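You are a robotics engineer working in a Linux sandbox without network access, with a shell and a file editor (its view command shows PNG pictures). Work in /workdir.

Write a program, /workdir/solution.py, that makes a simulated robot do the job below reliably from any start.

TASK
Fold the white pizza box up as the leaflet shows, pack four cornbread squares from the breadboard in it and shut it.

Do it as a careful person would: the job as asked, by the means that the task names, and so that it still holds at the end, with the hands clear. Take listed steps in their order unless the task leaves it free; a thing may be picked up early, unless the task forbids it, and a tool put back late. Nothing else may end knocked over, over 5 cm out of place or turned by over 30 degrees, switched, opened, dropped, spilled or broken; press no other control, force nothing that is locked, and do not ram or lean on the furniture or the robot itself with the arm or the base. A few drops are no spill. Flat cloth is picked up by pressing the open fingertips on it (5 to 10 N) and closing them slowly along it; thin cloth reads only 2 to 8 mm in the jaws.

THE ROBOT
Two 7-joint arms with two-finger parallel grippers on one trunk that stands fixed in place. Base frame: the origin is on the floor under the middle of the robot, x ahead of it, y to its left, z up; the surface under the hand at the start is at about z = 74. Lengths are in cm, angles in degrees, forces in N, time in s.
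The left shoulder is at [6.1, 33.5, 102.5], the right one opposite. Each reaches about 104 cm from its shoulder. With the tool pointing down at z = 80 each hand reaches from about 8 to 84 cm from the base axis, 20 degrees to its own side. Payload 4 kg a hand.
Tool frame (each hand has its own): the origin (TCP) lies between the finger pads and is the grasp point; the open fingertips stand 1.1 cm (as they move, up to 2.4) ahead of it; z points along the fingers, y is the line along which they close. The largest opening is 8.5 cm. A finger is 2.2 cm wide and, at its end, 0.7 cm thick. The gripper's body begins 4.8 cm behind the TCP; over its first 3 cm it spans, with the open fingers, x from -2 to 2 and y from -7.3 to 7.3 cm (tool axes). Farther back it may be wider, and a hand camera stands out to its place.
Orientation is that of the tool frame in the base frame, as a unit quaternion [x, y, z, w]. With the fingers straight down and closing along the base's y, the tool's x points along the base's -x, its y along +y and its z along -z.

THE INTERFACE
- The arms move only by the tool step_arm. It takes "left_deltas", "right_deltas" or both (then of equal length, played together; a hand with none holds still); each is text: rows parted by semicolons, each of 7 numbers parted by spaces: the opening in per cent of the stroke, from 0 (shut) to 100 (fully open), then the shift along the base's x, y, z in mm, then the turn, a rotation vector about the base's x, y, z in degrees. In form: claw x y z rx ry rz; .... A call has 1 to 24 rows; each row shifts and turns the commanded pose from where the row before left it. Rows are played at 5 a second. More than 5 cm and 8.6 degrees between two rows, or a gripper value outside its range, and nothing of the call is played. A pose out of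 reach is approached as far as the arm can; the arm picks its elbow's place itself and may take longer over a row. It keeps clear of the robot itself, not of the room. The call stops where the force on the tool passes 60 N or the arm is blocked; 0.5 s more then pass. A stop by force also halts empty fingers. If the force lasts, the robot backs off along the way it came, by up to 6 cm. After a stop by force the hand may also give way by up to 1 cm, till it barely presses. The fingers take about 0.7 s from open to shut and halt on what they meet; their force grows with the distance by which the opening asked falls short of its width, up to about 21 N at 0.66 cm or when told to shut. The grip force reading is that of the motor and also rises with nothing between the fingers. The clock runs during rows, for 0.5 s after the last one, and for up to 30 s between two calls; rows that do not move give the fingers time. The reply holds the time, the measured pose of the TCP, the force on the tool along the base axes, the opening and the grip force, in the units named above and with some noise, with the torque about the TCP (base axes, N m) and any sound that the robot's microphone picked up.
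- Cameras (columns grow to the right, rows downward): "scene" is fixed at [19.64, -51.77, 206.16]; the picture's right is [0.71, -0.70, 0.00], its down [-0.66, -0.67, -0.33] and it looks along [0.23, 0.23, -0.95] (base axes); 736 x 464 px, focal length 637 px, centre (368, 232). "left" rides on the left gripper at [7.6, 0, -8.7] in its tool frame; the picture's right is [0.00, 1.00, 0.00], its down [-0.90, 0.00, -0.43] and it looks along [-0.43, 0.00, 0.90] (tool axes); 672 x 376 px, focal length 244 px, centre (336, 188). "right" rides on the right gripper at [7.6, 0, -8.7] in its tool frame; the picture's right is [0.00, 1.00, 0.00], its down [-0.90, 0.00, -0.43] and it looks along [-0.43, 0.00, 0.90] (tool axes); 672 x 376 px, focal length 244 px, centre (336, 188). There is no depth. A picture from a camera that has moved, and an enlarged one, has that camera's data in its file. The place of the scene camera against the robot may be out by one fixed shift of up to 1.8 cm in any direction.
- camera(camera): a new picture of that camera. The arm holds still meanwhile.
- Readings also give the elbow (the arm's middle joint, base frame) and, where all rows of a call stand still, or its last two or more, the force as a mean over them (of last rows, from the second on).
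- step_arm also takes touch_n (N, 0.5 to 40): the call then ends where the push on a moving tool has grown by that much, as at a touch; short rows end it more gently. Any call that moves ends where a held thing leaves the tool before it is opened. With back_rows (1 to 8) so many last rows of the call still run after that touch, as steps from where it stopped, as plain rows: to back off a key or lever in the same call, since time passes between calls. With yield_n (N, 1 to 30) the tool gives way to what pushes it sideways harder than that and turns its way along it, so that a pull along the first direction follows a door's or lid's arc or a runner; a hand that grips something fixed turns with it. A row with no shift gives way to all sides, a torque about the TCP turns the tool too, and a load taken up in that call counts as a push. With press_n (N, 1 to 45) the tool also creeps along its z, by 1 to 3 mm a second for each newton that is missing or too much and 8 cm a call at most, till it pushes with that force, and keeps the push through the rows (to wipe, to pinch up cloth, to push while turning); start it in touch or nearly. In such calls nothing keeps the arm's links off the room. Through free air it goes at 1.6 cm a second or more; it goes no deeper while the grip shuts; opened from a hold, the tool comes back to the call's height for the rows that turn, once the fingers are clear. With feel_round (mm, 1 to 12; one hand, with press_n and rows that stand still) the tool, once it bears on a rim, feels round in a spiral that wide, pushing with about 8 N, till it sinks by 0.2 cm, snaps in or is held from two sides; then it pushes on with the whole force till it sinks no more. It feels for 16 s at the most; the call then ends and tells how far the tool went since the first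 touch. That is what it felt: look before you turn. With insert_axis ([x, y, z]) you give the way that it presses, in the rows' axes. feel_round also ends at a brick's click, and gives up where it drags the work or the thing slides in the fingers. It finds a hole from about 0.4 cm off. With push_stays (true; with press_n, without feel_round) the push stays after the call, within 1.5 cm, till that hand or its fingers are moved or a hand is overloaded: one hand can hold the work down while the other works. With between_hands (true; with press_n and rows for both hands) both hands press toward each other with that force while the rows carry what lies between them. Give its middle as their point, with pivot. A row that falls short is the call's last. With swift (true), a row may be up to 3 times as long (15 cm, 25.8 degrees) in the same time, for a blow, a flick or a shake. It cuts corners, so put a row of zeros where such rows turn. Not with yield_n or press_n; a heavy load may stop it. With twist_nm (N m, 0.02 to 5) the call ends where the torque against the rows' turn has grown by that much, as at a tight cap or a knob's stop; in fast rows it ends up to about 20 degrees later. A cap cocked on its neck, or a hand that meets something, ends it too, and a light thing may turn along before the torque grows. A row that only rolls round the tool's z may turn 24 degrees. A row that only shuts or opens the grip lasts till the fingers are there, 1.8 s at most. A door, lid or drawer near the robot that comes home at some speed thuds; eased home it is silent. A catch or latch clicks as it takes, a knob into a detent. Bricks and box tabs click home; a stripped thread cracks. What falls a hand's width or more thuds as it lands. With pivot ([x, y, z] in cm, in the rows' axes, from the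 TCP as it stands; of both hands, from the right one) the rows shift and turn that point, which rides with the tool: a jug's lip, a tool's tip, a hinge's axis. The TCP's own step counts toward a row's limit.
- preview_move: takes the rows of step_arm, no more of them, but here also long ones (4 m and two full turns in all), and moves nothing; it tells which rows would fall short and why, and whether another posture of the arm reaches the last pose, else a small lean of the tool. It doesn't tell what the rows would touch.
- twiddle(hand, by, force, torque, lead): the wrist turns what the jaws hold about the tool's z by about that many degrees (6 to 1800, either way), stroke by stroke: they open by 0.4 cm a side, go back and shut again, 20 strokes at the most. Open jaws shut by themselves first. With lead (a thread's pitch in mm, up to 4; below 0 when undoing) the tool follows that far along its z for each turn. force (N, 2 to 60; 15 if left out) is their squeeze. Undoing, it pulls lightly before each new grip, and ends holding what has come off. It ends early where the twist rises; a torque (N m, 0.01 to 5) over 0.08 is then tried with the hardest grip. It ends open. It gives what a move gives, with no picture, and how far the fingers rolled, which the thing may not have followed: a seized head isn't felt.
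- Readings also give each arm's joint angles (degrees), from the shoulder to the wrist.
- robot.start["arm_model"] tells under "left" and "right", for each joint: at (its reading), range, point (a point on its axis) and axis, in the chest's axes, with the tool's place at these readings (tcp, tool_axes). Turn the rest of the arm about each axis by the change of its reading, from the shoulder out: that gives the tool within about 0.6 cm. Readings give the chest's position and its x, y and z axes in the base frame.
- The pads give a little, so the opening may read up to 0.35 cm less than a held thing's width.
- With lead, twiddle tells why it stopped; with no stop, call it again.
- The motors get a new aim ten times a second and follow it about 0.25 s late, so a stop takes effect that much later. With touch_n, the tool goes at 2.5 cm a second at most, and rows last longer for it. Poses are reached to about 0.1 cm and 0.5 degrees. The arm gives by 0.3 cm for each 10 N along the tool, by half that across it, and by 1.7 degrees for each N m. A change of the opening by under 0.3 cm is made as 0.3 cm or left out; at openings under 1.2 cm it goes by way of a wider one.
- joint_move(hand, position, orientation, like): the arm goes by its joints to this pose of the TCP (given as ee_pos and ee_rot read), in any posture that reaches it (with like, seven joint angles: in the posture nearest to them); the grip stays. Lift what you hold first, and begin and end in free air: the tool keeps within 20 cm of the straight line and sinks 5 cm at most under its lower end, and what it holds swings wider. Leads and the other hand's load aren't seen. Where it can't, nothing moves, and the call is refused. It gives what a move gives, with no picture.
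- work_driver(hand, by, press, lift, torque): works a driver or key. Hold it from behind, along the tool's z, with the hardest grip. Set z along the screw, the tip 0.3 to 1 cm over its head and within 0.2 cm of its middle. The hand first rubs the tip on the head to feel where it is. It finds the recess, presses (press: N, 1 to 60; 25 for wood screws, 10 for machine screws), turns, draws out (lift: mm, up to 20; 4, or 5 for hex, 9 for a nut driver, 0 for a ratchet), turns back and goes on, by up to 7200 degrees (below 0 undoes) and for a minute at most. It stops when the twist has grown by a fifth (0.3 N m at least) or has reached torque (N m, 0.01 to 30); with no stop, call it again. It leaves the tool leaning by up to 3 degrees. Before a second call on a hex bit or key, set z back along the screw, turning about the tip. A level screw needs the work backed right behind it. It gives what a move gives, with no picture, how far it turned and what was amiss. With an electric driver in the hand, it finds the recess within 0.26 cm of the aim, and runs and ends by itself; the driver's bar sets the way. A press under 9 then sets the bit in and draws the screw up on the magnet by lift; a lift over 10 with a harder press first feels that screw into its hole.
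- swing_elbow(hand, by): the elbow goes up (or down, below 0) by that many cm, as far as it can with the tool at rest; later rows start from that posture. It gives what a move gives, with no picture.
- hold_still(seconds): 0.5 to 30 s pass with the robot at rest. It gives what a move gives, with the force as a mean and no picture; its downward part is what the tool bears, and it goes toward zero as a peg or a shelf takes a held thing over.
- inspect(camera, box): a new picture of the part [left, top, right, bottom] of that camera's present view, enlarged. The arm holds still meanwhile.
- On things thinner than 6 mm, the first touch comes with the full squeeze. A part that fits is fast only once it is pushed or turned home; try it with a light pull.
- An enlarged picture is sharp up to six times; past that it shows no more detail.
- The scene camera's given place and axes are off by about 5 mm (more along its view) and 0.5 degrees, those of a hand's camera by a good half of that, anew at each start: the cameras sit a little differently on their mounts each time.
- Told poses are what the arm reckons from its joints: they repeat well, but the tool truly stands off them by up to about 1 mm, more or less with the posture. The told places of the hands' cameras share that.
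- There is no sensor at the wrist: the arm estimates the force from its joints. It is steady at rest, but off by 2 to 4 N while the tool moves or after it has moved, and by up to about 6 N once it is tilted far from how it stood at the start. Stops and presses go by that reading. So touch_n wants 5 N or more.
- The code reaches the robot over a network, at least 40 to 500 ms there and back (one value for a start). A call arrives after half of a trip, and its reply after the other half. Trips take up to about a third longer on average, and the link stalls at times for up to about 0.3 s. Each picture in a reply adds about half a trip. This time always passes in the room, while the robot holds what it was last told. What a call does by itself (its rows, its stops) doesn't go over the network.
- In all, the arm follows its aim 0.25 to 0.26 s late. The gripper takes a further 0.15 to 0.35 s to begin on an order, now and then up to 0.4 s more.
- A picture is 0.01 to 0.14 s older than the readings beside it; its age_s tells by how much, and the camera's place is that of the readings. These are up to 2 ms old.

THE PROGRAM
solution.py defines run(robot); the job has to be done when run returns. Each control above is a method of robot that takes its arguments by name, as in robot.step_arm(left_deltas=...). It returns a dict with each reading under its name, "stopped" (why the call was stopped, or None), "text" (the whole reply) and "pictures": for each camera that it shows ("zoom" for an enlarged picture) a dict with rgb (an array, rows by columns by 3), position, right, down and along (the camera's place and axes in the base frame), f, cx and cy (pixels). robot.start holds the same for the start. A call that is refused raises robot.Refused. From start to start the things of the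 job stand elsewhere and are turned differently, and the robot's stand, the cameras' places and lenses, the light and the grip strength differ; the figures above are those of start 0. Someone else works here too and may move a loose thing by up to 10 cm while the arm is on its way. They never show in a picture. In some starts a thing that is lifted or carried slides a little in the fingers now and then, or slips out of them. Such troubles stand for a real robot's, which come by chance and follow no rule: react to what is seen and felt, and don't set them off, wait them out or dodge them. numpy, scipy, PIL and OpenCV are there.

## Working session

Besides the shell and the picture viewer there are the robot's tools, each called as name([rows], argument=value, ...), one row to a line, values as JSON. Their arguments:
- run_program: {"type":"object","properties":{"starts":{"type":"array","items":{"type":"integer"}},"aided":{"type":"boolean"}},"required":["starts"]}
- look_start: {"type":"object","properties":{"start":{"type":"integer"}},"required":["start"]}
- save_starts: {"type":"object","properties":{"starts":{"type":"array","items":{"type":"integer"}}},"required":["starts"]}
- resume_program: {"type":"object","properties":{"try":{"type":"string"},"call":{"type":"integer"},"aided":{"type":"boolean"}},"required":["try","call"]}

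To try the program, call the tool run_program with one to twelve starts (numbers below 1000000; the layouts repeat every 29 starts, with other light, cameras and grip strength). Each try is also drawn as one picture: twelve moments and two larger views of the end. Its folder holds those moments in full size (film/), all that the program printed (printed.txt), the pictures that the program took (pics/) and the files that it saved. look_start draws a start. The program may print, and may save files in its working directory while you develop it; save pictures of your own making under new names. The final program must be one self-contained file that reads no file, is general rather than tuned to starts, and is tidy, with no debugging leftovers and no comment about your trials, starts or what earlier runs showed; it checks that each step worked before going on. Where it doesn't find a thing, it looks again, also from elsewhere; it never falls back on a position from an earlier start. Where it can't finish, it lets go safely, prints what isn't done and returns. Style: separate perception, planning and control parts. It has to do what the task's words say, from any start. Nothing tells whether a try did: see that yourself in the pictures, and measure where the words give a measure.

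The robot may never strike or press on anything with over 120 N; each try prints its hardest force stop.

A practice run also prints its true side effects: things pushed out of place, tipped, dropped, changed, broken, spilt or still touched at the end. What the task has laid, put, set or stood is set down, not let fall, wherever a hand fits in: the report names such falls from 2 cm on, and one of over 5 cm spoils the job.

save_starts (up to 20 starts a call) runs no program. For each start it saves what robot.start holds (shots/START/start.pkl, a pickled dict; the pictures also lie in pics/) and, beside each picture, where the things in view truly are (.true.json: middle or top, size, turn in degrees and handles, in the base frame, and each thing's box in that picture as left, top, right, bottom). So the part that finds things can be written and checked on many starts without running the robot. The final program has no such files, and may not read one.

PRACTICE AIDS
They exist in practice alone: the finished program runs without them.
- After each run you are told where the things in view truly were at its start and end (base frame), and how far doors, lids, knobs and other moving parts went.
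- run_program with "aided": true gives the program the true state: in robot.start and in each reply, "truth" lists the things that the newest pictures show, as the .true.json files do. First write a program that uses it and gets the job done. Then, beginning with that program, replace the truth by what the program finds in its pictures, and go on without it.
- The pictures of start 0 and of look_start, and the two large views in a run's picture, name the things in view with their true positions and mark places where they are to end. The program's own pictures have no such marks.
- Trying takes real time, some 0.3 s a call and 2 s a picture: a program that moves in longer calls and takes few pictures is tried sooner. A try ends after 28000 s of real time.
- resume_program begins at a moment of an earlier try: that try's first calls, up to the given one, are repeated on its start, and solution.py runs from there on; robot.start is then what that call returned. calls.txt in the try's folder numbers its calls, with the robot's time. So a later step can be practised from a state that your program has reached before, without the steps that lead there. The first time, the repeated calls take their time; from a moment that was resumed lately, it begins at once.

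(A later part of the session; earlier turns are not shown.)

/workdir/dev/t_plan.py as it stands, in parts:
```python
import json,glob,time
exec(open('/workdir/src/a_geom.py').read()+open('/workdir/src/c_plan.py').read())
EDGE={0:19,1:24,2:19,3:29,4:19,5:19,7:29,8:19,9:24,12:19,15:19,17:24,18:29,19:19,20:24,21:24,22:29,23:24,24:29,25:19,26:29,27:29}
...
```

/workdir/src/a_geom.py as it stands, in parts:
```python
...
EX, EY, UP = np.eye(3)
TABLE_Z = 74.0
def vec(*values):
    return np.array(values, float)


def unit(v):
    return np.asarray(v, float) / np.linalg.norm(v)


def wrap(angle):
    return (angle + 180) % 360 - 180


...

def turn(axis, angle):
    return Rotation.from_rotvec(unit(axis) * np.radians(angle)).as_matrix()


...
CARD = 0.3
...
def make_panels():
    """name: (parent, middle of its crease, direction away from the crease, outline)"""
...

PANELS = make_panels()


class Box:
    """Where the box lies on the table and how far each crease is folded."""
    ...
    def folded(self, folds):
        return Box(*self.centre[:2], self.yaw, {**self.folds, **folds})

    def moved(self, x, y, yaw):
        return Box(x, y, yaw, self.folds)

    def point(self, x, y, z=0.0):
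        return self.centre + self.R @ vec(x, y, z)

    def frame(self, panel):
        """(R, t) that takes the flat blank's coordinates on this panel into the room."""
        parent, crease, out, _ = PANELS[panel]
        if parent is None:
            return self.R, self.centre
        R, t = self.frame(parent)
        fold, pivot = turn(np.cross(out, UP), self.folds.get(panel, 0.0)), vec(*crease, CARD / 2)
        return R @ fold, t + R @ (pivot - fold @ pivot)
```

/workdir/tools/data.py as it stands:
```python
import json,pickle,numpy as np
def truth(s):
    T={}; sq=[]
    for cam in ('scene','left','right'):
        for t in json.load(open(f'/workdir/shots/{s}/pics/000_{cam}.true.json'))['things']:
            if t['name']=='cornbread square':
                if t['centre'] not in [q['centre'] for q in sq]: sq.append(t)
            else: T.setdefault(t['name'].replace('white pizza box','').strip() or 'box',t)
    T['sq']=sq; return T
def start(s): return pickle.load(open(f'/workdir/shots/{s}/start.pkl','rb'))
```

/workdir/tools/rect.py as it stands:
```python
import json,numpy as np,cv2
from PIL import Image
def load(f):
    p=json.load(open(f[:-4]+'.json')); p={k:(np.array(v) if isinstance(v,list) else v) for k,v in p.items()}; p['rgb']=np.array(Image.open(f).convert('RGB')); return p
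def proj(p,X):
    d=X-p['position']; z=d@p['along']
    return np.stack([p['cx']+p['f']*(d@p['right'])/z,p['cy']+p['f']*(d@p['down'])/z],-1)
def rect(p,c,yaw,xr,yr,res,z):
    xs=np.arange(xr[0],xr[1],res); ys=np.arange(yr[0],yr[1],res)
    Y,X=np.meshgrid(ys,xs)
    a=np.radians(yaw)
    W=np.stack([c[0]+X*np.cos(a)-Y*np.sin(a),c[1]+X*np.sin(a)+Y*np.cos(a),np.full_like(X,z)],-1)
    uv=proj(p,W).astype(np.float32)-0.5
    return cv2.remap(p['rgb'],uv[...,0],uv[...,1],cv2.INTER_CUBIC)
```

View /workdir/work/a.png

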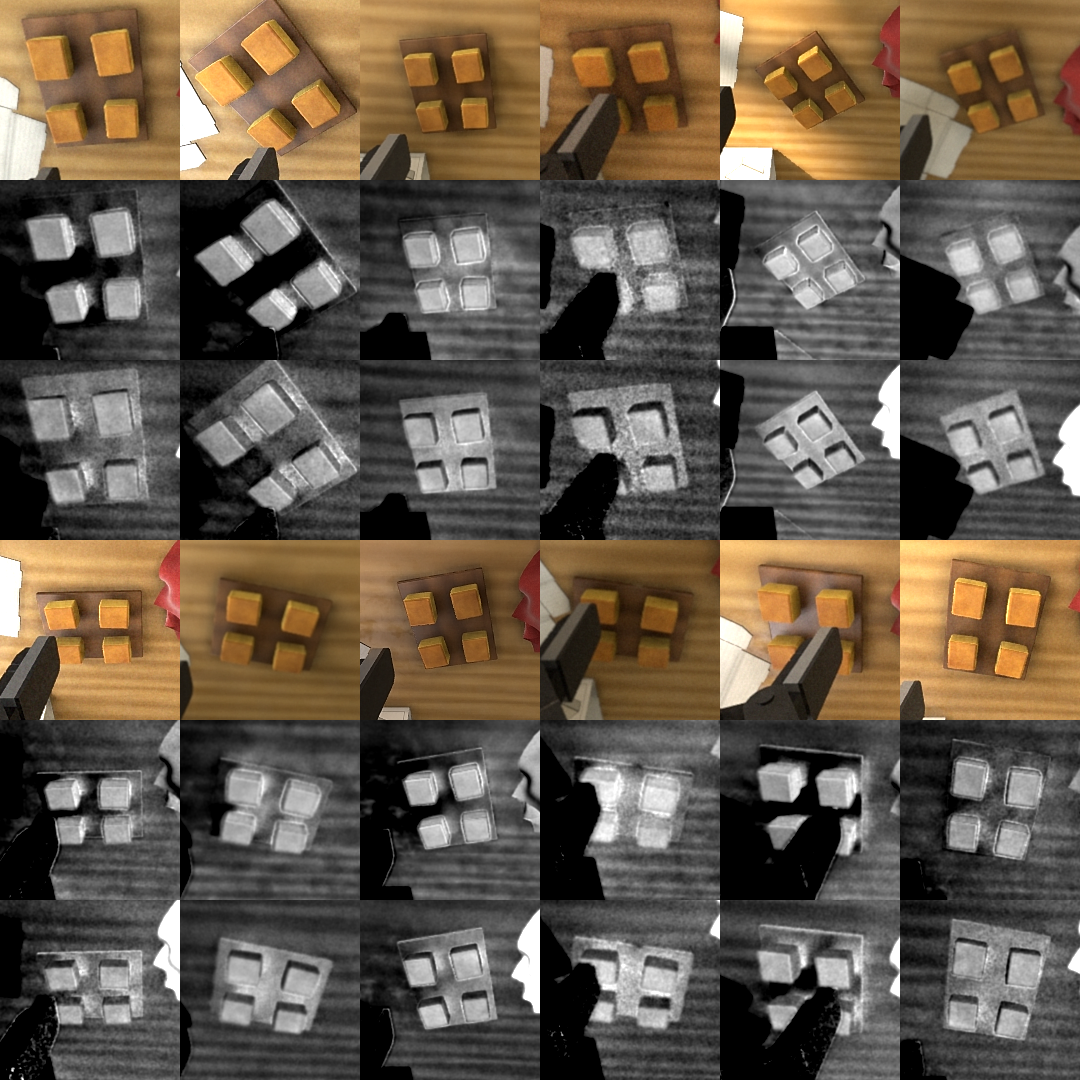

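```bash
cd /workdir && grep -hE "ear grip|ear over|pinched|regrip|flap gripped|front held|squeezed|carried|over r" runs/02[79]*/printed.txt runs/030*/printed.txt runs/040*/printed.txt runs/042*/printed.txt | cut -c1-95 | head -30; echo; grep -hE "^#" runs/030*/printed.txt | cut -c1-170 | tail -22; for r in runs/0{27,29,30,40,42,43}*; do echo $r $(ls $r/pics | grep png); done
```

```text
#26 pinched t=64 r e=[0.6, 0.0, 1.0] F=[4, -2, 14] w=0.32 | (61.6 -18.4 74.1 165.0 t0) rs=87.4
#29 regrip t=73 r e=[0.2, 0.1, 0.4] F=[1, -1, 3] w=0.80 | (62.2 -18.5 74.1 166.0 t0) rs=72.1
#30 carried t=76 r e=[0.2, 0.3, 0.6] F=[1, 3, 5] w=0.92 | (50.0 -19.7 74.1 179.0 t0) rs=64.5
#69 ear grip t=164 r e=[-0.1, 0.0, 0.0] F=[0, 0, -4] w=0.32 | (47.8 -19.9 74.1 180.0 t0) lfe=-1
#71 ear over t=175 r e=[0.1, -0.1, -0.0] F=[2, -3, -4] w=0.32 | (47.8 -19.8 74.2 -180.0 t0) lbe
#77 ear grip t=186 r e=[-0.0, 0.0, 0.1] F=[2, 1, -2] w=0.28 | (47.8 -19.8 74.1 180.0 t0) lfe=-1
#79 ear over t=198 r e=[-0.1, 0.0, -0.1] F=[0, -2, -4] w=0.28 | (47.8 -19.8 74.2 180.0 t0) lbe=
#97 ear grip t=227 l e=[-0.0, -0.1, 0.0] F=[0, 1, 0] w=0.28 | (47.8 -19.8 74.1 180.0 t0) lbe=83
#99 ear over t=238 l e=[0.2, 0.2, -0.1] F=[-1, 5, -3] w=0.28 | (47.9 -19.9 74.1 179.0 t0) lbe=8
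#105 ear grip t=250 l e=[-0.0, 0.0, 0.0] F=[2, 0, -1] w=0.32 | (47.7 -20.0 74.1 180.0 t0) lbe=8
#107 ear over t=261 l e=[-0.1, -0.1, -0.1] F=[-4, -2, -5] w=0.28 | (47.7 -19.8 74.1 -180.0 t0) 
#121 pinched t=294 l e=[-0.1, -0.5, 0.4] F=[0, -2, 4] w=0.32 | (47.8 -20.2 74.1 180.0 t0) iw=27
#124 regrip t=297 l e=[-0.1, -0.4, 0.2] F=[-2, -3, -2] w=0.28 | (47.7 -20.1 74.1 180.0 t0) fw=7
#145 squeezed t=345 l e=[0.1, -0.3, 0.5] F=[0, -3, 6] w=1.72 | (47.8 -19.7 74.1 180.0 t0) fw=88
#19 pinched t=303 l e=[0.1, -0.1, -0.1] F=[-1, -5, 0] w=0.28 | (47.7 -19.8 74.1 179.0 t0) fw=1.
#41 squeezed t=354 l e=[0.1, 0.2, 0.4] F=[-2, 2, 6] w=0.92 | (47.7 -19.6 74.1 179.0 t0) fw=90.6
#12 squeezed t=350 l e=[0.0, 0.1, 0.5] F=[-3, 1, 9] w=0.96 | (47.7 -19.7 74.1 179.0 t0) fw=90.6
#72 front held t=555 l e=[0.0, 0.1, 0.1] F=[-3, -2, -1] w=0.96 | (47.9 -20.0 74.2 179.0 t0) rlw
#75 flap gripped t=562 r e=[-0.1, 0.1, -0.0] F=[-1, 2, -2] w=0.28 | (47.9 -20.0 74.2 180.0 t0) 
#16 front held t=635 l e=[0.1, 0.0, 0.0] F=[-3, 0, -1] w=0.96 | (47.9 -19.9 74.2 180.0 t0) lf=5

#2 under t=327 l e=[0.0, -0.1, 0.0] F=[-1, 0, 1] w=8.50 | (47.7 -19.7 74.1 179.0 t0) fw=31.0 iw=57.7 wt=1.4
#3 up t=330 l e=[0.0, 0.1, 0.0] F=[-4, 3, -2] w=8.50 | (47.7 -19.7 74.1 179.0 t0) fw=81.1 iw=57.7 wt=1.4
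#4 closed t=332 l e=[0.0, 0.0, 0.0] F=[-2, 0, 3] w=4.92 | (47.7 -19.7 74.1 179.0 t0) fw=82.9 iw=57.7 wt=1.4
#5 roll 60 (4.82) t=334 l e=[-0.0, 0.0, -0.0] F=[-3, 2, 0] w=4.92 r e=[0.5, -0.3, 1.2] F=[0, -4, 28] w=0.00 | (47.7 -19.7 74.1 179.0 t0) fw=82.6 iw=60.5 wt=1.6
#6 roll 80 (4.52) t=336 l e=[0.0, -0.0, 0.0] F=[-3, 1, 0] w=4.56 r e=[0.5, -0.3, 1.2] F=[0, -4, 28] w=0.00 | (47.7 -19.7 74.1 179.0 t0) fw=85.2 iw=76.8 wt=4.3
#7 roll 100 (4.03) t=339 l e=[0.1, 0.0, 0.1] F=[-3, 1, 3] w=4.08 r e=[0.5, -0.3, 1.2] F=[0, -4, 28] w=0.00 | (47.7 -19.7 74.1 179.0 t0) fw=87.5 iw=94.3 wt=7.1
#8 roll 120 (3.46) t=341 l e=[0.0, -0.0, 0.2] F=[-2, 0, 4] w=3.40 r e=[0.5, -0.3, 1.2] F=[0, -4, 28] w=0.00 | (47.7 -19.7 74.1 179.0 t0) fw=89.8 iw=112.0 wt=8.5
#9 roll 140 (2.60) t=343 l e=[0.0, -0.1, 0.6] F=[-4, 1, 10] w=2.96 r e=[0.5, -0.3, 1.2] F=[0, -4, 28] w=0.00 | (47.7 -19.7 74.1 179.0 t0) fw=89.8 iw=118.0 wt=11.9
#10 roll 160 (1.76) t=346 l e=[0.1, -0.1, 0.8] F=[-3, 2, 12] w=2.28 r e=[0.5, -0.3, 1.2] F=[0, -4, 28] w=0.00 | (47.7 -19.7 74.1 179.0 t0) fw=89.7 iw=120.1 wt=25.0
#11 roll 180 (0.74) t=348 l e=[0.0, -0.1, 0.7] F=[-4, 1, 12] w=1.36 r e=[0.5, -0.3, 1.2] F=[0, -3, 28] w=0.00 | (47.7 -19.7 74.1 179.0 t0) fw=90.5 iw=123.9 wt=44.7
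#12 squeezed t=350 l e=[0.0, 0.1, 0.5] F=[-3, 1, 9] w=0.96 | (47.7 -19.7 74.1 179.0 t0) fw=90.6 iw=121.6 wt=56.8
#16 above t=357 l e=[0.2, -0.0, 0.4] F=[0, 1, 8] w=0.92 r e=[0.1, -0.0, -0.0] F=[-2, 1, -2] w=0.00 | (47.8 -19.8 74.2 179.0 t0) fw=90.5 iw=119.2 wt=60.3
#17 press 0.5 t=358 l e=[0.2, -0.0, 0.4] F=[0, 1, 7] w=0.92 r e=[0.0, -0.0, 0.2] F=[-3, 1, 3] w=0.00 | (47.8 -19.8 74.2 179.0 t0) fw=90.5 iw=119.1 wt=60.4
#18 press 1.0 t=359 l e=[0.2, -0.0, 0.4] F=[0, 1, 7] w=0.92 r e=[0.0, -0.0, 0.7] F=[-6, -1, 16] w=0.00 | (47.8 -19.8 74.2 179.0 t0) fw=90.5 iw=118.8 wt=60.7
#19 press 1.5 t=360 l e=[0.2, -0.0, 0.3] F=[0, 1, 5] w=0.92 r e=[0.0, -0.0, 1.1] F=[-8, -2, 26] w=0.00 | (47.8 -19.8 74.2 179.0 t0) fw=90.1 iw=111.7 wt=68.2
#20 press 2.0 t=361 l e=[0.2, 0.0, 0.2] F=[2, 0, 4] w=0.96 r e=[-0.0, -0.0, 1.4] F=[-10, -3, 35] w=0.00 | (47.8 -19.8 74.2 179.0 t0) fw=89.6 iw=98.8 wt=81.6
#21 off t=364 l e=[0.1, 0.0, 0.2] F=[0, 1, 5] w=0.96 | (47.8 -19.8 74.1 179.0 t0) fw=89.6 iw=98.5 wt=81.9
#23 free t=367 | (47.7 -19.7 74.2 179.0 t0) fw=89.5 iw=98.7 wt=80.4
runs/027_start1 000_left.png 000_right.png 000_scene.png 007_scene.png 008_zoom.png 080_scene.png 081_zoom.png 114_scene.png 115_zoom.png
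runs/029_start1
runs/030_start1
runs/040_start1 203_scene.png 204_zoom.png 274_scene.png 275_zoom.png 293_scene.png 295_left.png
runs/042_start1 307_scene.png 318_scene.png 319_zoom.png 333_left.png
runs/043_start1 353_scene.png 354_zoom.pngls: cannot access 'runs/029_start1/pics': No such file or directory
ls: cannot access 'runs/030_start1/pics': No such file or directory
```

```bash
cd /workdir && python3 - <<'E'
import re
s=open('src/a_geom.py').read()
s=s.replace('''def turn(axis, angle):
    return Rotation.from_rotvec(unit(axis) * np.radians(angle)).as_matrix()
''','''def rotation(vector):
    return cv2.Rodrigues(np.radians(np.asarray(vector, float)))[0]


def turn(axis, angle):
    return rotation(unit(axis) * angle)
''')
s=s.replace('''        fold, pivot = turn(np.cross(out, UP), self.folds.get(panel, 0.0)), vec(*crease, CARD / 2)
        return R @ fold, t + R @ (pivot - fold @ pivot)
''','''        fold, pivot = rotation(vec(out[1], -out[0], 0) * self.folds.get(panel, 0.0)), vec(*crease, CARD / 2)
        return R @ fold, t + R @ (pivot - fold @ pivot)

    def solids(self):
        """The corners of each panel, in the room."""
        frames = [self.frame(panel) for panel in PANELS]
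        return [corners @ R.T + t for corners, (R, t) in zip(CORNERS, frames)]


class Square:
    """A cornbread square: the middle of its underside, its heading and its size."""

    def __init__(self, x, y, z, yaw, size=CAKE):
        self.foot, self.yaw, self.size = vec(x, y, z), yaw, vec(*size)

    def solids(self):
        corners = vec(*itertools.product((-0.5, 0.5), (-0.5, 0.5), (0, 1))) * self.size
        return [corners @ turn(UP, self.yaw).T + self.foot]
''')
s=s.replace('''PANELS = make_panels()
''','''PANELS = make_panels()
CORNERS = [vec(*[(x, y, z) for x, y in panel[3] for z in (0, CARD)]) for panel in PANELS.values()]
CAKE, BOARD = (4.6, 5.2, 3.0), 1.0
''')
open('src/a_geom.py','w').write(s)
E
cat > src/b_see.py <<'E'
# ======================================================================================
# Perception
# ======================================================================================
MOUNT_ERROR = vec(0.3, 0.3, 0.3, 0.3, 0.3, 0.3)      # of a hand's camera: shift and turn
MAP_ORIGIN, MAP_CELL, MAP_SHAPE = vec(0, -100), 0.5, (230, 320)
MAP_XY = MAP_ORIGIN + MAP_CELL * np.moveaxis(np.indices(MAP_SHAPE), 0, -1)


def sample(image, pixels, nearest=False):
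    pixels = np.asarray(pixels, np.float32)
    return cv2.remap(image.astype(np.float32), pixels[..., 0], pixels[..., 1],
                     cv2.INTER_NEAREST if nearest else cv2.INTER_LINEAR)


class View:
    """One picture, with the colour ratios that tell card, wood and cake apart."""

    def __init__(self, picture, error=np.zeros(6), on_hand=True):
        self.place = vec(*picture["position"])
        self.axes = vec(picture["right"], picture["down"], picture["along"])
        self.focus, self.middle, self.error = picture["f"], vec(picture["cx"], picture["cy"]) - 0.5, error
        red, green, blue = np.moveaxis(cv2.GaussianBlur(picture["rgb"].astype(np.float32), (0, 0), 0.7) + 1, 2, 0)
        self.red, self.green, self.blue = red, green / red, blue / red
        row, column = np.indices(red.shape)
        self.clear = ~np.logical_and(on_hand, row > 205 + 0.45 * np.maximum(0, abs(column - self.middle[0]) - 135))
        pale = self.blue > np.where(red > 245, 0.85, 0.70)
        self.wood = self.clear & ~pale & (self.blue > 0.28) & (self.green > 0.66) & (self.green < 1.02)
        self.card = self.clear & pale & (self.green > 0.85) & (self.green < 1.15) & (red > 35)

    def camera(self, error=None):
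        error = self.error if error is None else error
        return self.place + error[:3] @ self.axes, rotation(error[3:]) @ self.axes

    def project(self, points, error=None):
        place, camera_axes = self.camera(error)
        seen = (points - place) @ camera_axes.T
        return self.middle + self.focus * seen[..., :2] / np.maximum(seen[..., 2:], 1.0)

    def on_level(self, pixel, z):
        place, camera_axes = self.camera()
        ray = np.append((pixel - self.middle) / self.focus, 1) @ camera_axes
        return place + ray * (z - place[2]) / ray[2]

    def on_map(self, image):
        """The image as it lies on the table top."""
        return sample(image, self.project(np.dstack([MAP_XY, np.full(MAP_SHAPE, TABLE_Z)])))

    def hull(self, corners):
        pixels = self.project(corners)
        return pixels, cv2.convexHull(pixels.astype(np.float32), clockwise=False, returnPoints=False)[:, 0]

    def cover(self, solids):
        """Which pixels the solids cover."""
        mask = np.zeros(self.red.shape, np.uint8)
        for pixels, hull in map(self.hull, solids):
            cv2.fillConvexPoly(mask, np.round(16 * pixels[hull]).astype(np.int32), 1, shift=4)
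        return mask

    def outline(self, solids):
        """Points on the outline of the solids, as blends of their corners, and its normals."""
        blends, normals, first = [], [], 0
        for corners in solids:
            pixels, hull = self.hull(corners)
            for a, b in zip(hull, np.roll(hull, -1)):
                side = pixels[b] - pixels[a]
                length = np.linalg.norm(side)
                for along in np.arange(3.0, min(length, 600) - 2.5, 3.0):
                    blends.append((first + a, first + b, along / length))
                    normals.append(vec(side[1], -side[0]) / length)
            first += len(corners)
        blends, normals = np.reshape(blends, (-1, 3)), np.reshape(normals, (-1, 2))
        beyond = self.project(blend(solids, blends)) + 2.5 * normals
        keep = sample(self.clear & ~self.cover(solids).astype(bool), beyond[None], nearest=True)[0] > 0
        return blends[keep], normals[keep]

    def edges(self, image, pixels, normals, reach, least):
        """Along each normal, where the image falls most steeply, and whether it does so clearly."""
        steps = np.arange(-reach - 2, reach + 2.1, 0.5)
        profile = sample(image, pixels[:, None] + steps[:, None] * normals[:, None])
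        fall = profile[:, :-6] - profile[:, 6:]
        steps = steps[3:-3]
        peak = np.argmax(fall * (1 - 0.3 * (steps / (reach + 1)) ** 2), axis=1)
        height = fall[np.arange(len(peak)), peak]
        weight = np.maximum(fall - 0.6 * height[:, None], 0) * (abs(steps - steps[peak, None]) < 2.6) + 1e-9
        offset = weight @ steps / weight.sum(axis=1)
        return pixels + offset[:, None] * normals, height > least

    def card_edges(self, pixels, normals, reach):
        found, clear = self.edges(np.clip(self.blue, 0.3, 1.05), pixels, normals, reach, 0.10)
        inside, outside = (sample(mask, (found + by * normals)[None])[0] > 0.4
                           for mask, by in ((self.card, -2.5), (self.wood, 3.5)))
        return found, clear & inside & outside


def blend(solids, blends):
    corners = np.vstack(solids)
    a, b = corners[blends[:, 0].astype(int)], corners[blends[:, 1].astype(int)]
    return a + blends[:, 2:] * (b - a)


def fit_outline(views, build, start, spread, find_edges, reaches):
    """Moves a model till its outline lies on the edges in the pictures.

    build(values) gives the solids and the camera's error (None: as known). The result is the
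    values and the number of outline points that lie on an edge, and of those in view.
    """
    values = start = vec(*start)
    for reach in reaches:
        solids, error = build(values)
        matches = []
        for view in views:
            view.error = view.error if error is None else error
            blends, normals = view.outline(solids)
            if len(blends):
                found, good = find_edges(view, view.project(blend(solids, blends)), normals, reach)
                matches.append((view, blends[good], normals[good], found[good], len(good)))

        def misses(values):
            solids, error = build(values)
            return np.concatenate([[]] + [((view.project(blend(solids, blends), error) - found) * normals).sum(axis=1)
                                          for view, blends, normals, found, _ in matches])

        def residuals(values):
            miss = misses(values)
            return np.r_[miss / np.sqrt(1 + (4 * miss / reach) ** 2) / 1.5, (values - start) / spread]

        values = least_squares(residuals, values, x_scale=np.minimum(spread, 2), max_nfev=8).x
    return values, int((abs(misses(values)) < 1.3).sum()), sum(match[4] for match in matches)


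def likeness(view):
    return view.card.astype(np.float32) - view.wood


def search_box(views, box, turns, reach):
    """The place near the given one where the box's shape best fits what is white on the table."""
    white = sum(view.on_map(likeness(view)) for view in views).clip(-1, 1)
    shape = np.zeros(MAP_SHAPE, np.uint8)
    eye = views[0].place
    middle = vec(*MAP_SHAPE) / 2
    for corners in box.solids():
        cast = eye[:2] + (corners[:, :2] - eye[:2]) * (eye[2] - TABLE_Z) / np.maximum(eye[2] - corners[:, 2:], 5)
        cells = (cast - box.centre[:2]) / MAP_CELL + middle
        cv2.fillConvexPoly(shape, cv2.convexHull(np.round(cells[:, ::-1]).astype(np.int32)), 1)
    ring = cv2.dilate(shape, np.ones((11, 11))) - shape
    pattern = (shape / shape.sum() - ring / ring.sum()).astype(np.float32)
    near = np.linalg.norm(MAP_XY - box.centre[:2], axis=2) < reach
    best = (-np.inf, box)
    for angle in turns:
        turned = cv2.warpAffine(pattern, cv2.getRotationMatrix2D(tuple(middle[::-1]), angle, 1), MAP_SHAPE[::-1])
        score = np.where(near, cv2.filter2D(white, -1, turned, borderType=cv2.BORDER_CONSTANT), -np.inf)
        cell = np.unravel_index(score.argmax(), MAP_SHAPE)
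        if score[cell] > best[0]:
            best = (score[cell], box.moved(*MAP_XY[cell], wrap(box.yaw + angle)))
    return best[1]


def search_fold(view, box, panel, angles):
    white = likeness(view)
    return box.folded({panel: max(angles, key=lambda angle: (
        (view.cover(box.folded({panel: angle}).solids()) * white).sum() - 0.3 * abs(angle - box.folds.get(panel, 0))))})


def fit_box(views, box, panels=(), calibrate=False):
    """The box with its place and these creases fitted, and how much of its outline was found."""
    def make(values):
        return Box(*values[:3], {**box.folds, **dict(zip(panels, values[3:]))})

    start = [*box.centre[:2], box.yaw] + [box.folds.get(panel, 0.0) for panel in panels] + [0.0] * 6 * calibrate
    spread = np.r_[3, 3, 10, [8] * len(panels), MOUNT_ERROR[:6 * calibrate]]
    values, found, count = fit_outline(
        views, lambda values: (make(values).solids(), values[-6:] if calibrate else None),
        start, spread, View.card_edges, (9, 5, 3, 2.5))
    if calibrate:
        for view in views:
            view.error = values[-6:]
    return make(values), found / max(count, 60)
E
cat > work/t1.py <<'E'
import sys,time,glob; sys.path.insert(0,'tools')
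from data import *
from rect import load
exec(open('src/a_geom.py').read()); exec(open('src/b_see.py').read())
def true_box(T):
    ks=[k for k in T if k!='sq' and 'moves' in T[k]]
    b=Box(*T['box']['centre'][:2],T['box']['yaw']); loc=[];wor=[]
    for k in ks:
        loc.append(b.R.T@(np.array(T[k]['pivot'])-b.centre)); wor.append(T[k]['pivot'])
    return b
if __name__=='__main__':
  for s in range(29):
    T=truth(s); tb=true_box(T); P=start(s)['pictures']; t=time.time()
    V=[View(P['right']),View(P['left']),View(P['scene'],on_hand=False)]
    b=search_box(V,Box(60,-20,0),np.arange(0,360,5),60); t1=time.time()-t
    f,q=fit_box(V[:1],b)
    print(s,np.round(b.centre[:2]-tb.centre[:2],1),round(wrap(b.yaw-tb.yaw)),np.round(f.centre[:2]-tb.centre[:2],2),round(wrap(f.yaw-tb.yaw),1),'q %.2f t %.1f %.1f'%(q,t1,time.time()-t))
E
python3 work/t1.py
```

```text
0 [-0.7 -0.4] -1 [-0.19  0.09] 0.8 q 0.87 t 0.7 0.8
1 [0.7 0.3] -1 [-0.45 -0.66] 0.1 q 0.77 t 0.7 0.8
2 [-0.4  1.2] 1 [-0.26  0.48] -0.1 q 0.82 t 0.6 0.7
3 [-1.1  0.4] 1 [-0.06 -0.3 ] -1.2 q 0.73 t 0.6 0.7
4 [ 1.6 -0.8] 0 [0.26 0.27] -0.0 q 0.51 t 0.6 0.7
5 [ 0.9 -1.6] -2 [0.09 0.17] -0.2 q 0.97 t 0.7 0.8
6 [-0.3 -1. ] -3 [ 0.16 -0.52] -0.6 q 0.88 t 0.7 0.8
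7 [-0.3 -0.7] -1 [ 0.18 -0.45] 0.3 q 0.71 t 0.6 0.7
8 [ 0.2 -0.2] 0 [0.52 0.11] 0.2 q 0.94 t 0.6 0.7
9 [ 0.  -0.8] 0 [0.02 0.37] -0.0 q 0.97 t 0.6 0.7
10 [-0.1 -0.6] 0 [ 0.31 -0.61] -0.1 q 0.79 t 0.6 0.8
11 [-0.4  0.2] 0 [0.44 0.59] -0.7 q 0.84 t 0.6 0.7
12 [-1.  -0.3] 3 [-0.04  0.37] 0.2 q 0.94 t 0.6 0.7
13 [ 0.3 -0.2] -1 [0.16 0.08] 0.5 q 0.79 t 0.6 0.7
14 [ 0.1 -1.8] -3 [ 0.7  -0.04] 0.1 q 0.93 t 0.6 0.7
15 [0. 0.] 3 [-0.12 -0.54] 0.7 q 0.83 t 0.6 0.7
16 [0.7 0. ] -2 [-0.53 -0.06] 0.1 q 0.54 t 0.6 0.7
17 [1.1 0.3] 1 [0.26 0.56] -0.4 q 0.95 t 0.7 0.8
18 [0.6 0. ] -2 [-0.01  0.21] 0.1 q 0.71 t 0.7 0.8
19 [ 0.3 -0.6] 0 [ 0.15 -0.22] -0.2 q 0.92 t 0.7 0.8
20 [1.  0.1] 0 [ 0.09 -0.45] -0.3 q 0.94 t 0.7 0.8
21 [ 0.5 -0.6] 1 [ 0.26 -0.1 ] -1.1 q 0.73 t 0.6 0.7
22 [ 0.8 -0.4] -2 [ 0.16 -0.01] -0.2 q 0.87 t 0.6 0.7
23 [ 0.4 -0.6] 2 [0.37 0.39] -0.8 q 0.95 t 0.6 0.7
24 [ 0.  -0.1] -1 [-0.05 -0.02] 0.1 q 0.85 t 0.7 0.8
25 [-0.1  0.4] 3 [-0.31 -0.31] 0.4 q 0.90 t 0.6 0.7
26 [ 0.  -0.9] -4 [0.1  0.56] -0.1 q 0.93 t 0.7 0.8
27 [ 0.4 -0.2] -1 [ 0.07 -0.03] -0.1 q 0.92 t 0.6 0.7
28 [ 0.3 -0.4] 1 [-0.57  0.46] -0.2 q 0.57 t 0.6 0.7
```

```bash
cd /workdir && cat > work/t2.py <<'E'
exec(open('work/t1.py').read().split("if __name__")[0])
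from PIL import Image
def overlay(v,solids,fe,k=2):
    im=cv2.resize(v.rgb,None,fx=k,fy=k,interpolation=cv2.INTER_CUBIC); bl,n=v.outline(solids); px=v.project(blend(solids,bl)); f,g=fe(v,px,n,2.5)
    for p,q,ok,nn in zip(px,f,g,n):
        d=(q-p)@nn; c=(0,0,255) if ok and abs(d)<1.3 else (255,0,0) if ok else (0,0,0)
        cv2.circle(im,tuple(np.round((p+0.5)*k-0.5).astype(int).tolist()),1,c,-1)
        if ok: cv2.line(im,tuple(np.round((p+.5)*k-.5).astype(int).tolist()),tuple(np.round((p+.5+4*d*nn)*k-.5).astype(int).tolist()),(0,160,0),1)
    return im
def V(f,**k):
    p=load(f); v=View(p,**k); v.rgb=p['rgb']; return v
def fine_truth(s):
    T=truth(s); b=true_box(T); A=[];W=[]
    loc={'box':(0,0),'right side':(11.125,0),'left side':(-11.125,0),'back wall':(0,11.6),'front wall':(0,-11.62),'wall top':(0,-14.4),'lid':(0,22.72),'lid flap':(0,33.45)}
    for k,l in loc.items():
        if k in T: A.append(l); W.append(T[k]['centre'][:2])
    r=least_squares(lambda p:np.ravel([Box(*p).point(*l)[:2]-w for l,w in zip(A,W)]),[*b.centre[:2],b.yaw]); return Box(*r.x)
if __name__=='__main__':
  ims=[]
  for s in (0,4,12,28):
    fs=sorted(glob.glob(f'runs/044_start{s}/pics/*_right.png')); tb=fine_truth(s)
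    for sel in ((1,2,3),(0,1,2,3),(0,1,2,3,4,5)):
        vs=[V(fs[i]) for i in sel]; b=search_box(vs,Box(60,-20,0),np.arange(0,360,5),60); t=time.time(); f,q=fit_box(vs,b,calibrate=True)
        print(s,sel,np.round(f.centre[:2]-tb.centre[:2],2),round(wrap(f.yaw-tb.yaw),2),'q %.2f t %.1f'%(q,time.time()-t),np.round(vs[0].error,2))
    for v in vs:
        g,q=fit_box([v],f); print('      ',np.round(g.centre[:2]-tb.centre[:2],2),round(wrap(g.yaw-tb.yaw),2),'q %.2f'%q,end='')
    print()
    if s in (0,28): ims.append(overlay(vs[0],f.solids(),View.card_edges)[:560])
  Image.fromarray(np.vstack(ims)).save('work/a.png')
E
python3 work/t2.py
```

```text
0 (1, 2, 3) [0.1  0.11] -0.01 q 0.91 t 0.3 [-0.19  0.01  0.66 -0.03  0.22  0.07]
0 (0, 1, 2, 3) [0.1  0.11] 0.06 q 0.93 t 0.3 [-0.21  0.    0.66 -0.04  0.19  0.1 ]
0 (0, 1, 2, 3, 4, 5) [0.11 0.14] 0.12 q 0.86 t 0.4 [-0.23  0.01  0.64 -0.03  0.15  0.1 ]
       [0.12 0.12] 0.14 q 0.99       [0.12 0.18] 0.11 q 0.88       [0.09 0.05] 0.06 q 0.89       [0.08 0.08] 0.13 q 0.90       [0.07 0.18] 0.27 q 0.78       [0.1  0.15] -0.11 q 0.80
4 (1, 2, 3) [0.36 0.17] 0.42 q 0.86 t 0.3 [-0.01  0.14 -0.59  0.08  0.07  0.03]
4 (0, 1, 2, 3) [0.27 0.18] 0.03 q 0.88 t 0.3 [ 0.    0.18 -0.58  0.01  0.2  -0.31]
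4 (0, 1, 2, 3, 4, 5) [0.25 0.15] -0.01 q 0.87 t 0.4 [-0.05  0.   -0.63  0.27  0.17 -0.37]
       [0.33 0.17] -0.15 q 0.93       [0.27 0.15] -0.08 q 0.81       [0.27 0.2 ] -0.02 q 0.93       [0.26 0.17] 0.07 q 0.87       [0.25 0.14] -0.39 q 0.69       [0.12 0.12] 0.01 q 0.90
12 (1, 2, 3) [-0.02  0.23] 0.06 q 0.85 t 0.2 [-0.19  0.08  0.08 -0.05  0.   -0.02]
12 (0, 1, 2, 3) [-0.01  0.22] -0.02 q 0.87 t 0.2 [-0.2   0.12  0.1  -0.13  0.02 -0.11]
12 (0, 1, 2, 3, 4, 5) [0.01 0.22] -0.04 q 0.85 t 0.3 [-0.3   0.03  0.06  0.02 -0.08 -0.19]
       [0.02 0.18] -0.05 q 0.96       [-0.04  0.22] 0.07 q 0.79       [0.01 0.17] -0.09 q 0.88       [0.01 0.25] -0.1 q 0.83       [0.   0.18] -0.02 q 0.75       [-0.    0.05] 0.03 q 0.92
28 (1, 2, 3) [ 0.14 -0.09] 0.11 q 0.93 t 0.2 [-0.07  0.01  0.92 -0.02 -0.01 -0.01]
28 (0, 1, 2, 3) [ 0.12 -0.11] -0.04 q 0.94 t 0.2 [-0.05 -0.    0.92 -0.02  0.05 -0.13]
28 (0, 1, 2, 3, 4, 5) [ 0.08 -0.04] -0.1 q 0.93 t 0.3 [ 0.07 -0.12  0.92  0.16  0.19 -0.15]
       [ 0.07 -0.01] -0.16 q 0.96       [ 0.17 -0.17] -0.05 q 0.88       [ 0.09 -0.06] 0.01 q 0.92       [ 0.09 -0.1 ] -0.17 q 0.93       [0.02 0.06] -0.05 q 0.98       [ 0.18 -0.23] -0.36 q 0.81
```

View /workdir/work/a.png

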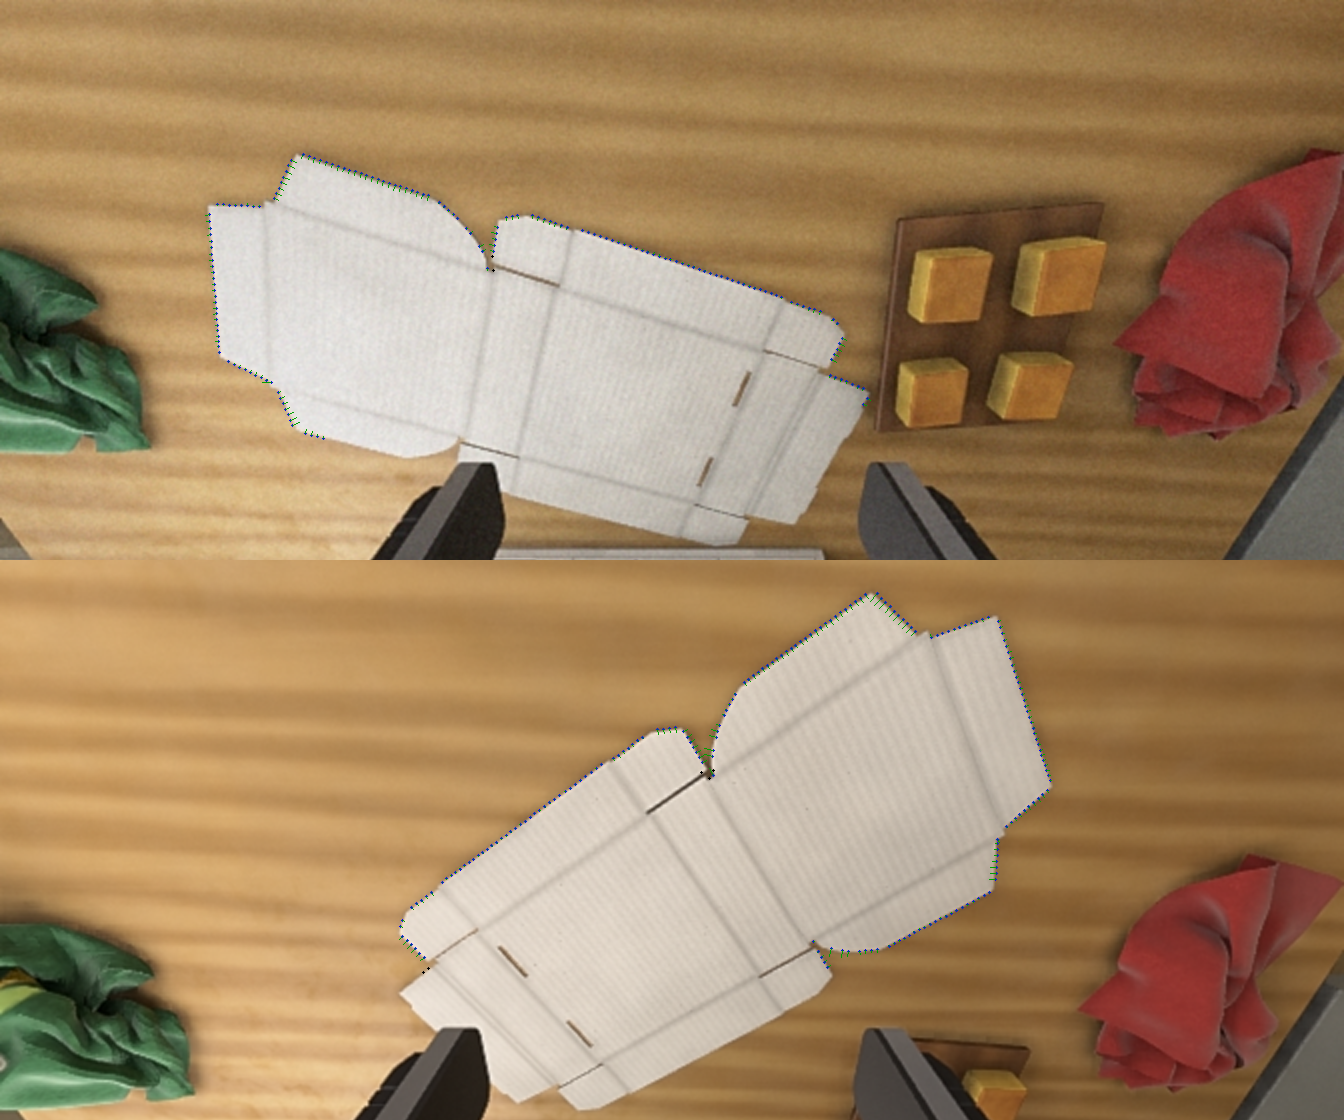

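```bash
cd /workdir && cat > work/t3.py <<'E'
exec(open('work/t2.py').read().split("if __name__")[0])
from scipy.sparse import lil_matrix
names=list(PANELS)
# symmetric vertex parameters
keys={}; idx=[]
for n,C in zip(names,CORNERS):
    kind=n if isinstance(n,str) else n[0]
    for x,y,z in C:
        k=(kind,round(abs(x),2),round(abs(y) if kind in('ear','side') else y,2)); keys.setdefault(k,len(keys))
        idx.append((keys[k],np.sign(x),np.sign(y) if kind in('ear','side') else 1))
idx=np.array(idx); flat=np.vstack(CORNERS); K=len(keys)
data=[]
for s in range(29):
    tb=fine_truth(s); fs=sorted(glob.glob(f'runs/044_start{s}/pics/*_right.png')) or [f'shots/{s}/pics/000_right.png']
    vs=[V(f) for f in fs]
    e,_,_=fit_outline(vs,lambda v:(tb.solids(),v),np.zeros(6),MOUNT_ERROR*1.5,View.card_edges,(9,5,3))
    for v in vs:
        v.error=e; bl,n=v.outline(tb.solids()); f,g=v.card_edges(v.project(blend(tb.solids(),bl)),n,3); data.append((s,v,tb,bl[g],n[g],f[g],e))
def res(p):
    d=p[:2*K].reshape(K,2); loc=flat.copy(); i=idx[:,0].astype(int); loc[:,0]+=d[i,0]*idx[:,1]; loc[:,1]+=d[i,1]*idx[:,2]
    out=[]
    for s,v,tb,bl,n,f,_ in data:
        c=p[2*K+1+9*s:2*K+10+9*s]; B=Box(tb.centre[0]+c[6],tb.centre[1]+c[7],tb.yaw+c[8])
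        m=((v.project(blend([loc@B.R.T+B.centre],bl),c[:6])-f)*n).sum(1)+p[2*K]; out.append(m/np.sqrt(1+m*m)/1.5)
    return np.r_[np.concatenate(out),p[:2*K]/0.3,(p[2*K+1:].reshape(29,9)/np.r_[MOUNT_ERROR,0.02,0.02,0.08]).ravel()]
p=np.zeros(2*K+1+9*29)
for s,v,tb,bl,n,f,e in data: p[2*K+1+9*s:2*K+7+9*s]=e
r=least_squares(res,p,max_nfev=6); p=r.x
for k,i in keys.items():
    d=p[2*i:2*i+2]
    if abs(d).max()>0.02: print(k,'->',round(k[1]+d[0],2),round(k[2]+d[1],2))
print('px bias',p[2*K]); c=p[2*K+1:].reshape(29,9); print(c.mean(0).round(2),c.std(0).round(2)); print('rms',np.sqrt(np.mean(r.fun[:-400]**2))*1.5)
E
time python3 work/t3.py
```

```text
Traceback (most recent call last):
  File "/workdir/work/t3.py", line 1, in <module>
    exec(open('work/t2.py').read().split("if __name__")[0])
    ~~~~^^^^^^^^^^^^^^^^^^^^^^^^^^^^^^^^^^^^^^^^^^^^^^^^^^^
  File "<string>", line 1
    exec(open('work/t1.py').read().split("
                                         ^
SyntaxError: unterminated string literal (detected at line 1)

real	0m0.082s
user	0m0.040s
sys	0m0.015s
```

```bash
cd /workdir && cat > work/lib.py <<'E'
import sys,time,glob; sys.path.insert(0,'/workdir/tools')
from data import *
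from rect import load
from PIL import Image
for _f in ('a_geom','b_see','c_plan'): exec(compile(open(f'/workdir/src/{_f}.py').read(),f'/workdir/src/{_f}.py','exec'))
def overlay(v,solids,fe,k=2):
    im=cv2.resize(v.rgb,None,fx=k,fy=k,interpolation=cv2.INTER_CUBIC); bl,n=v.outline(solids); px=v.project(blend(solids,bl)); f,g=fe(v,px,n,2.5)
    for p,q,ok,nn in zip(px,f,g,n):
        d=(q-p)@nn; c=(0,0,255) if ok and abs(d)<1.3 else (255,0,0) if ok else (0,0,0)
        cv2.circle(im,tuple(np.round((p+0.5)*k-0.5).astype(int).tolist()),1,c,-1)
        if ok: cv2.line(im,tuple(np.round((p+.5)*k-.5).astype(int).tolist()),tuple(np.round((p+.5+4*d*nn)*k-.5).astype(int).tolist()),(0,160,0),1)
    return im
def V(f,**k):
    p=load(f); v=View(p,**k); v.rgb=p['rgb']; return v
def fine_truth(s):
    T=truth(s); b=Box(*T['box']['centre'][:2],T['box']['yaw']); A=[];W=[]
    loc={'box':(0,0),'right side':(11.125,0),'left side':(-11.125,0),'back wall':(0,11.6),'front wall':(0,-11.62),'wall top':(0,-14.4),'lid':(0,22.72),'lid flap':(0,33.45)}
    for k,l in loc.items():
        if k in T: A.append(l); W.append(T[k]['centre'][:2])
    r=least_squares(lambda p:np.ravel([Box(*p).point(*l)[:2]-w for l,w in zip(A,W)]),[*b.centre[:2],b.yaw]); return Box(*r.x)
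E
sed -i "1s/.*/exec(open('work\/lib.py').read())/" work/t3.py; time python3 work/t3.py; python3 - <<'E'
exec(open('/workdir/work/lib.py').read())
A={}
for s in range(29):
    T=truth(s); b=fine_truth(s)
    for k,t in T.items():
        if k!='sq' and 'pivot' in t:
            A.setdefault(k,[]).append(np.r_[(b.R.T@(np.array(t['centre'])-b.centre))[:2],(b.R.T@(np.array(t['pivot'])-b.centre))[:2]])
    if 'box' in T: A.setdefault('box',[]).append(np.r_[(b.R.T@(np.array(T['box']['centre'])-b.centre))[:2],0,0])
for k,v in A.items(): print(k,len(v),np.mean(v,0).round(2))
E
```

```text
('front', np.float64(8.8), np.float64(-14.08)) -> 8.8 -14.12
('top', np.float64(8.45), np.float64(-14.72)) -> 8.38 -14.72
('top', np.float64(8.45), np.float64(-14.08)) -> 8.38 -14.08
('inner', np.float64(8.15), np.float64(-19.3)) -> 8.11 -19.46
('inner', np.float64(8.45), np.float64(-14.72)) -> 8.39 -14.73
('back', np.float64(8.7), np.float64(14.05)) -> 8.7 14.19
('lid', np.float64(8.3), np.float64(31.38)) -> 8.32 31.53
('flap', np.float64(6.6), np.float64(35.6)) -> 6.58 35.57
('wing', np.float64(8.17), np.float64(14.9)) -> 8.2 14.77
('wing', np.float64(9.2), np.float64(15.15)) -> 9.28 15.03
('wing', np.float64(10.2), np.float64(16.05)) -> 10.33 15.92
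('wing', np.float64(11.2), np.float64(17.25)) -> 11.29 17.24
('wing', np.float64(12.4), np.float64(19.5)) -> 12.35 19.33
('wing', np.float64(12.4), np.float64(29.4)) -> 12.34 29.24
('wing', np.float64(8.17), np.float64(31.0)) -> 8.13 30.89
('ear', np.float64(13.45), np.float64(8.82)) -> 13.41 8.82
('ear', np.float64(13.45), np.float64(12.7)) -> 13.41 12.63
('ear', np.float64(12.5), np.float64(14.6)) -> 12.4 14.6
px bias 0.1269860079323484
[ 0.   -0.06  0.07  0.01  0.01  0.02  0.    0.01 -0.02] [0.18 0.14 0.35 0.12 0.18 0.19 0.01 0.02 0.04]
rms 0.2727916168008019
right side 27 [ 1.112e+01 -1.000e-02  8.650e+00  0.000e+00]
right back ear 28 [11.1  11.57 11.17  8.83]
right front ear 20 [ 11.09 -11.75  11.19  -8.82]
back wall 28 [-0.000e+00  1.163e+01  1.000e-02  9.160e+00]
inner wall 11 [-1.000e-02 -1.716e+01 -0.000e+00 -1.472e+01]
front wall 20 [-1.000e-02 -1.162e+01 -1.000e-02 -9.160e+00]
wall top 14 [ 1.000e-02 -1.441e+01  2.000e-02 -1.407e+01]
right lid wing 19 [10.12 23.06  8.2  22.73]
box 29 [0.01 0.   0.   0.  ]
left side 15 [-1.112e+01 -0.000e+00 -8.660e+00  1.000e-02]
lid 19 [-0.000e+00  2.272e+01 -1.000e-02  1.405e+01]
left front ear 9 [-11.11 -11.74 -11.17  -8.82]
left back ear 18 [-11.1   11.57 -11.17   8.82]
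left lid wing 10 [-10.12  23.07  -8.22  22.73]
lid flap 7 [ 1.000e-02  3.338e+01 -1.000e-02  3.138e+01]
real	0m13.559s
user	0m14.454s
sys	0m0.806s
```

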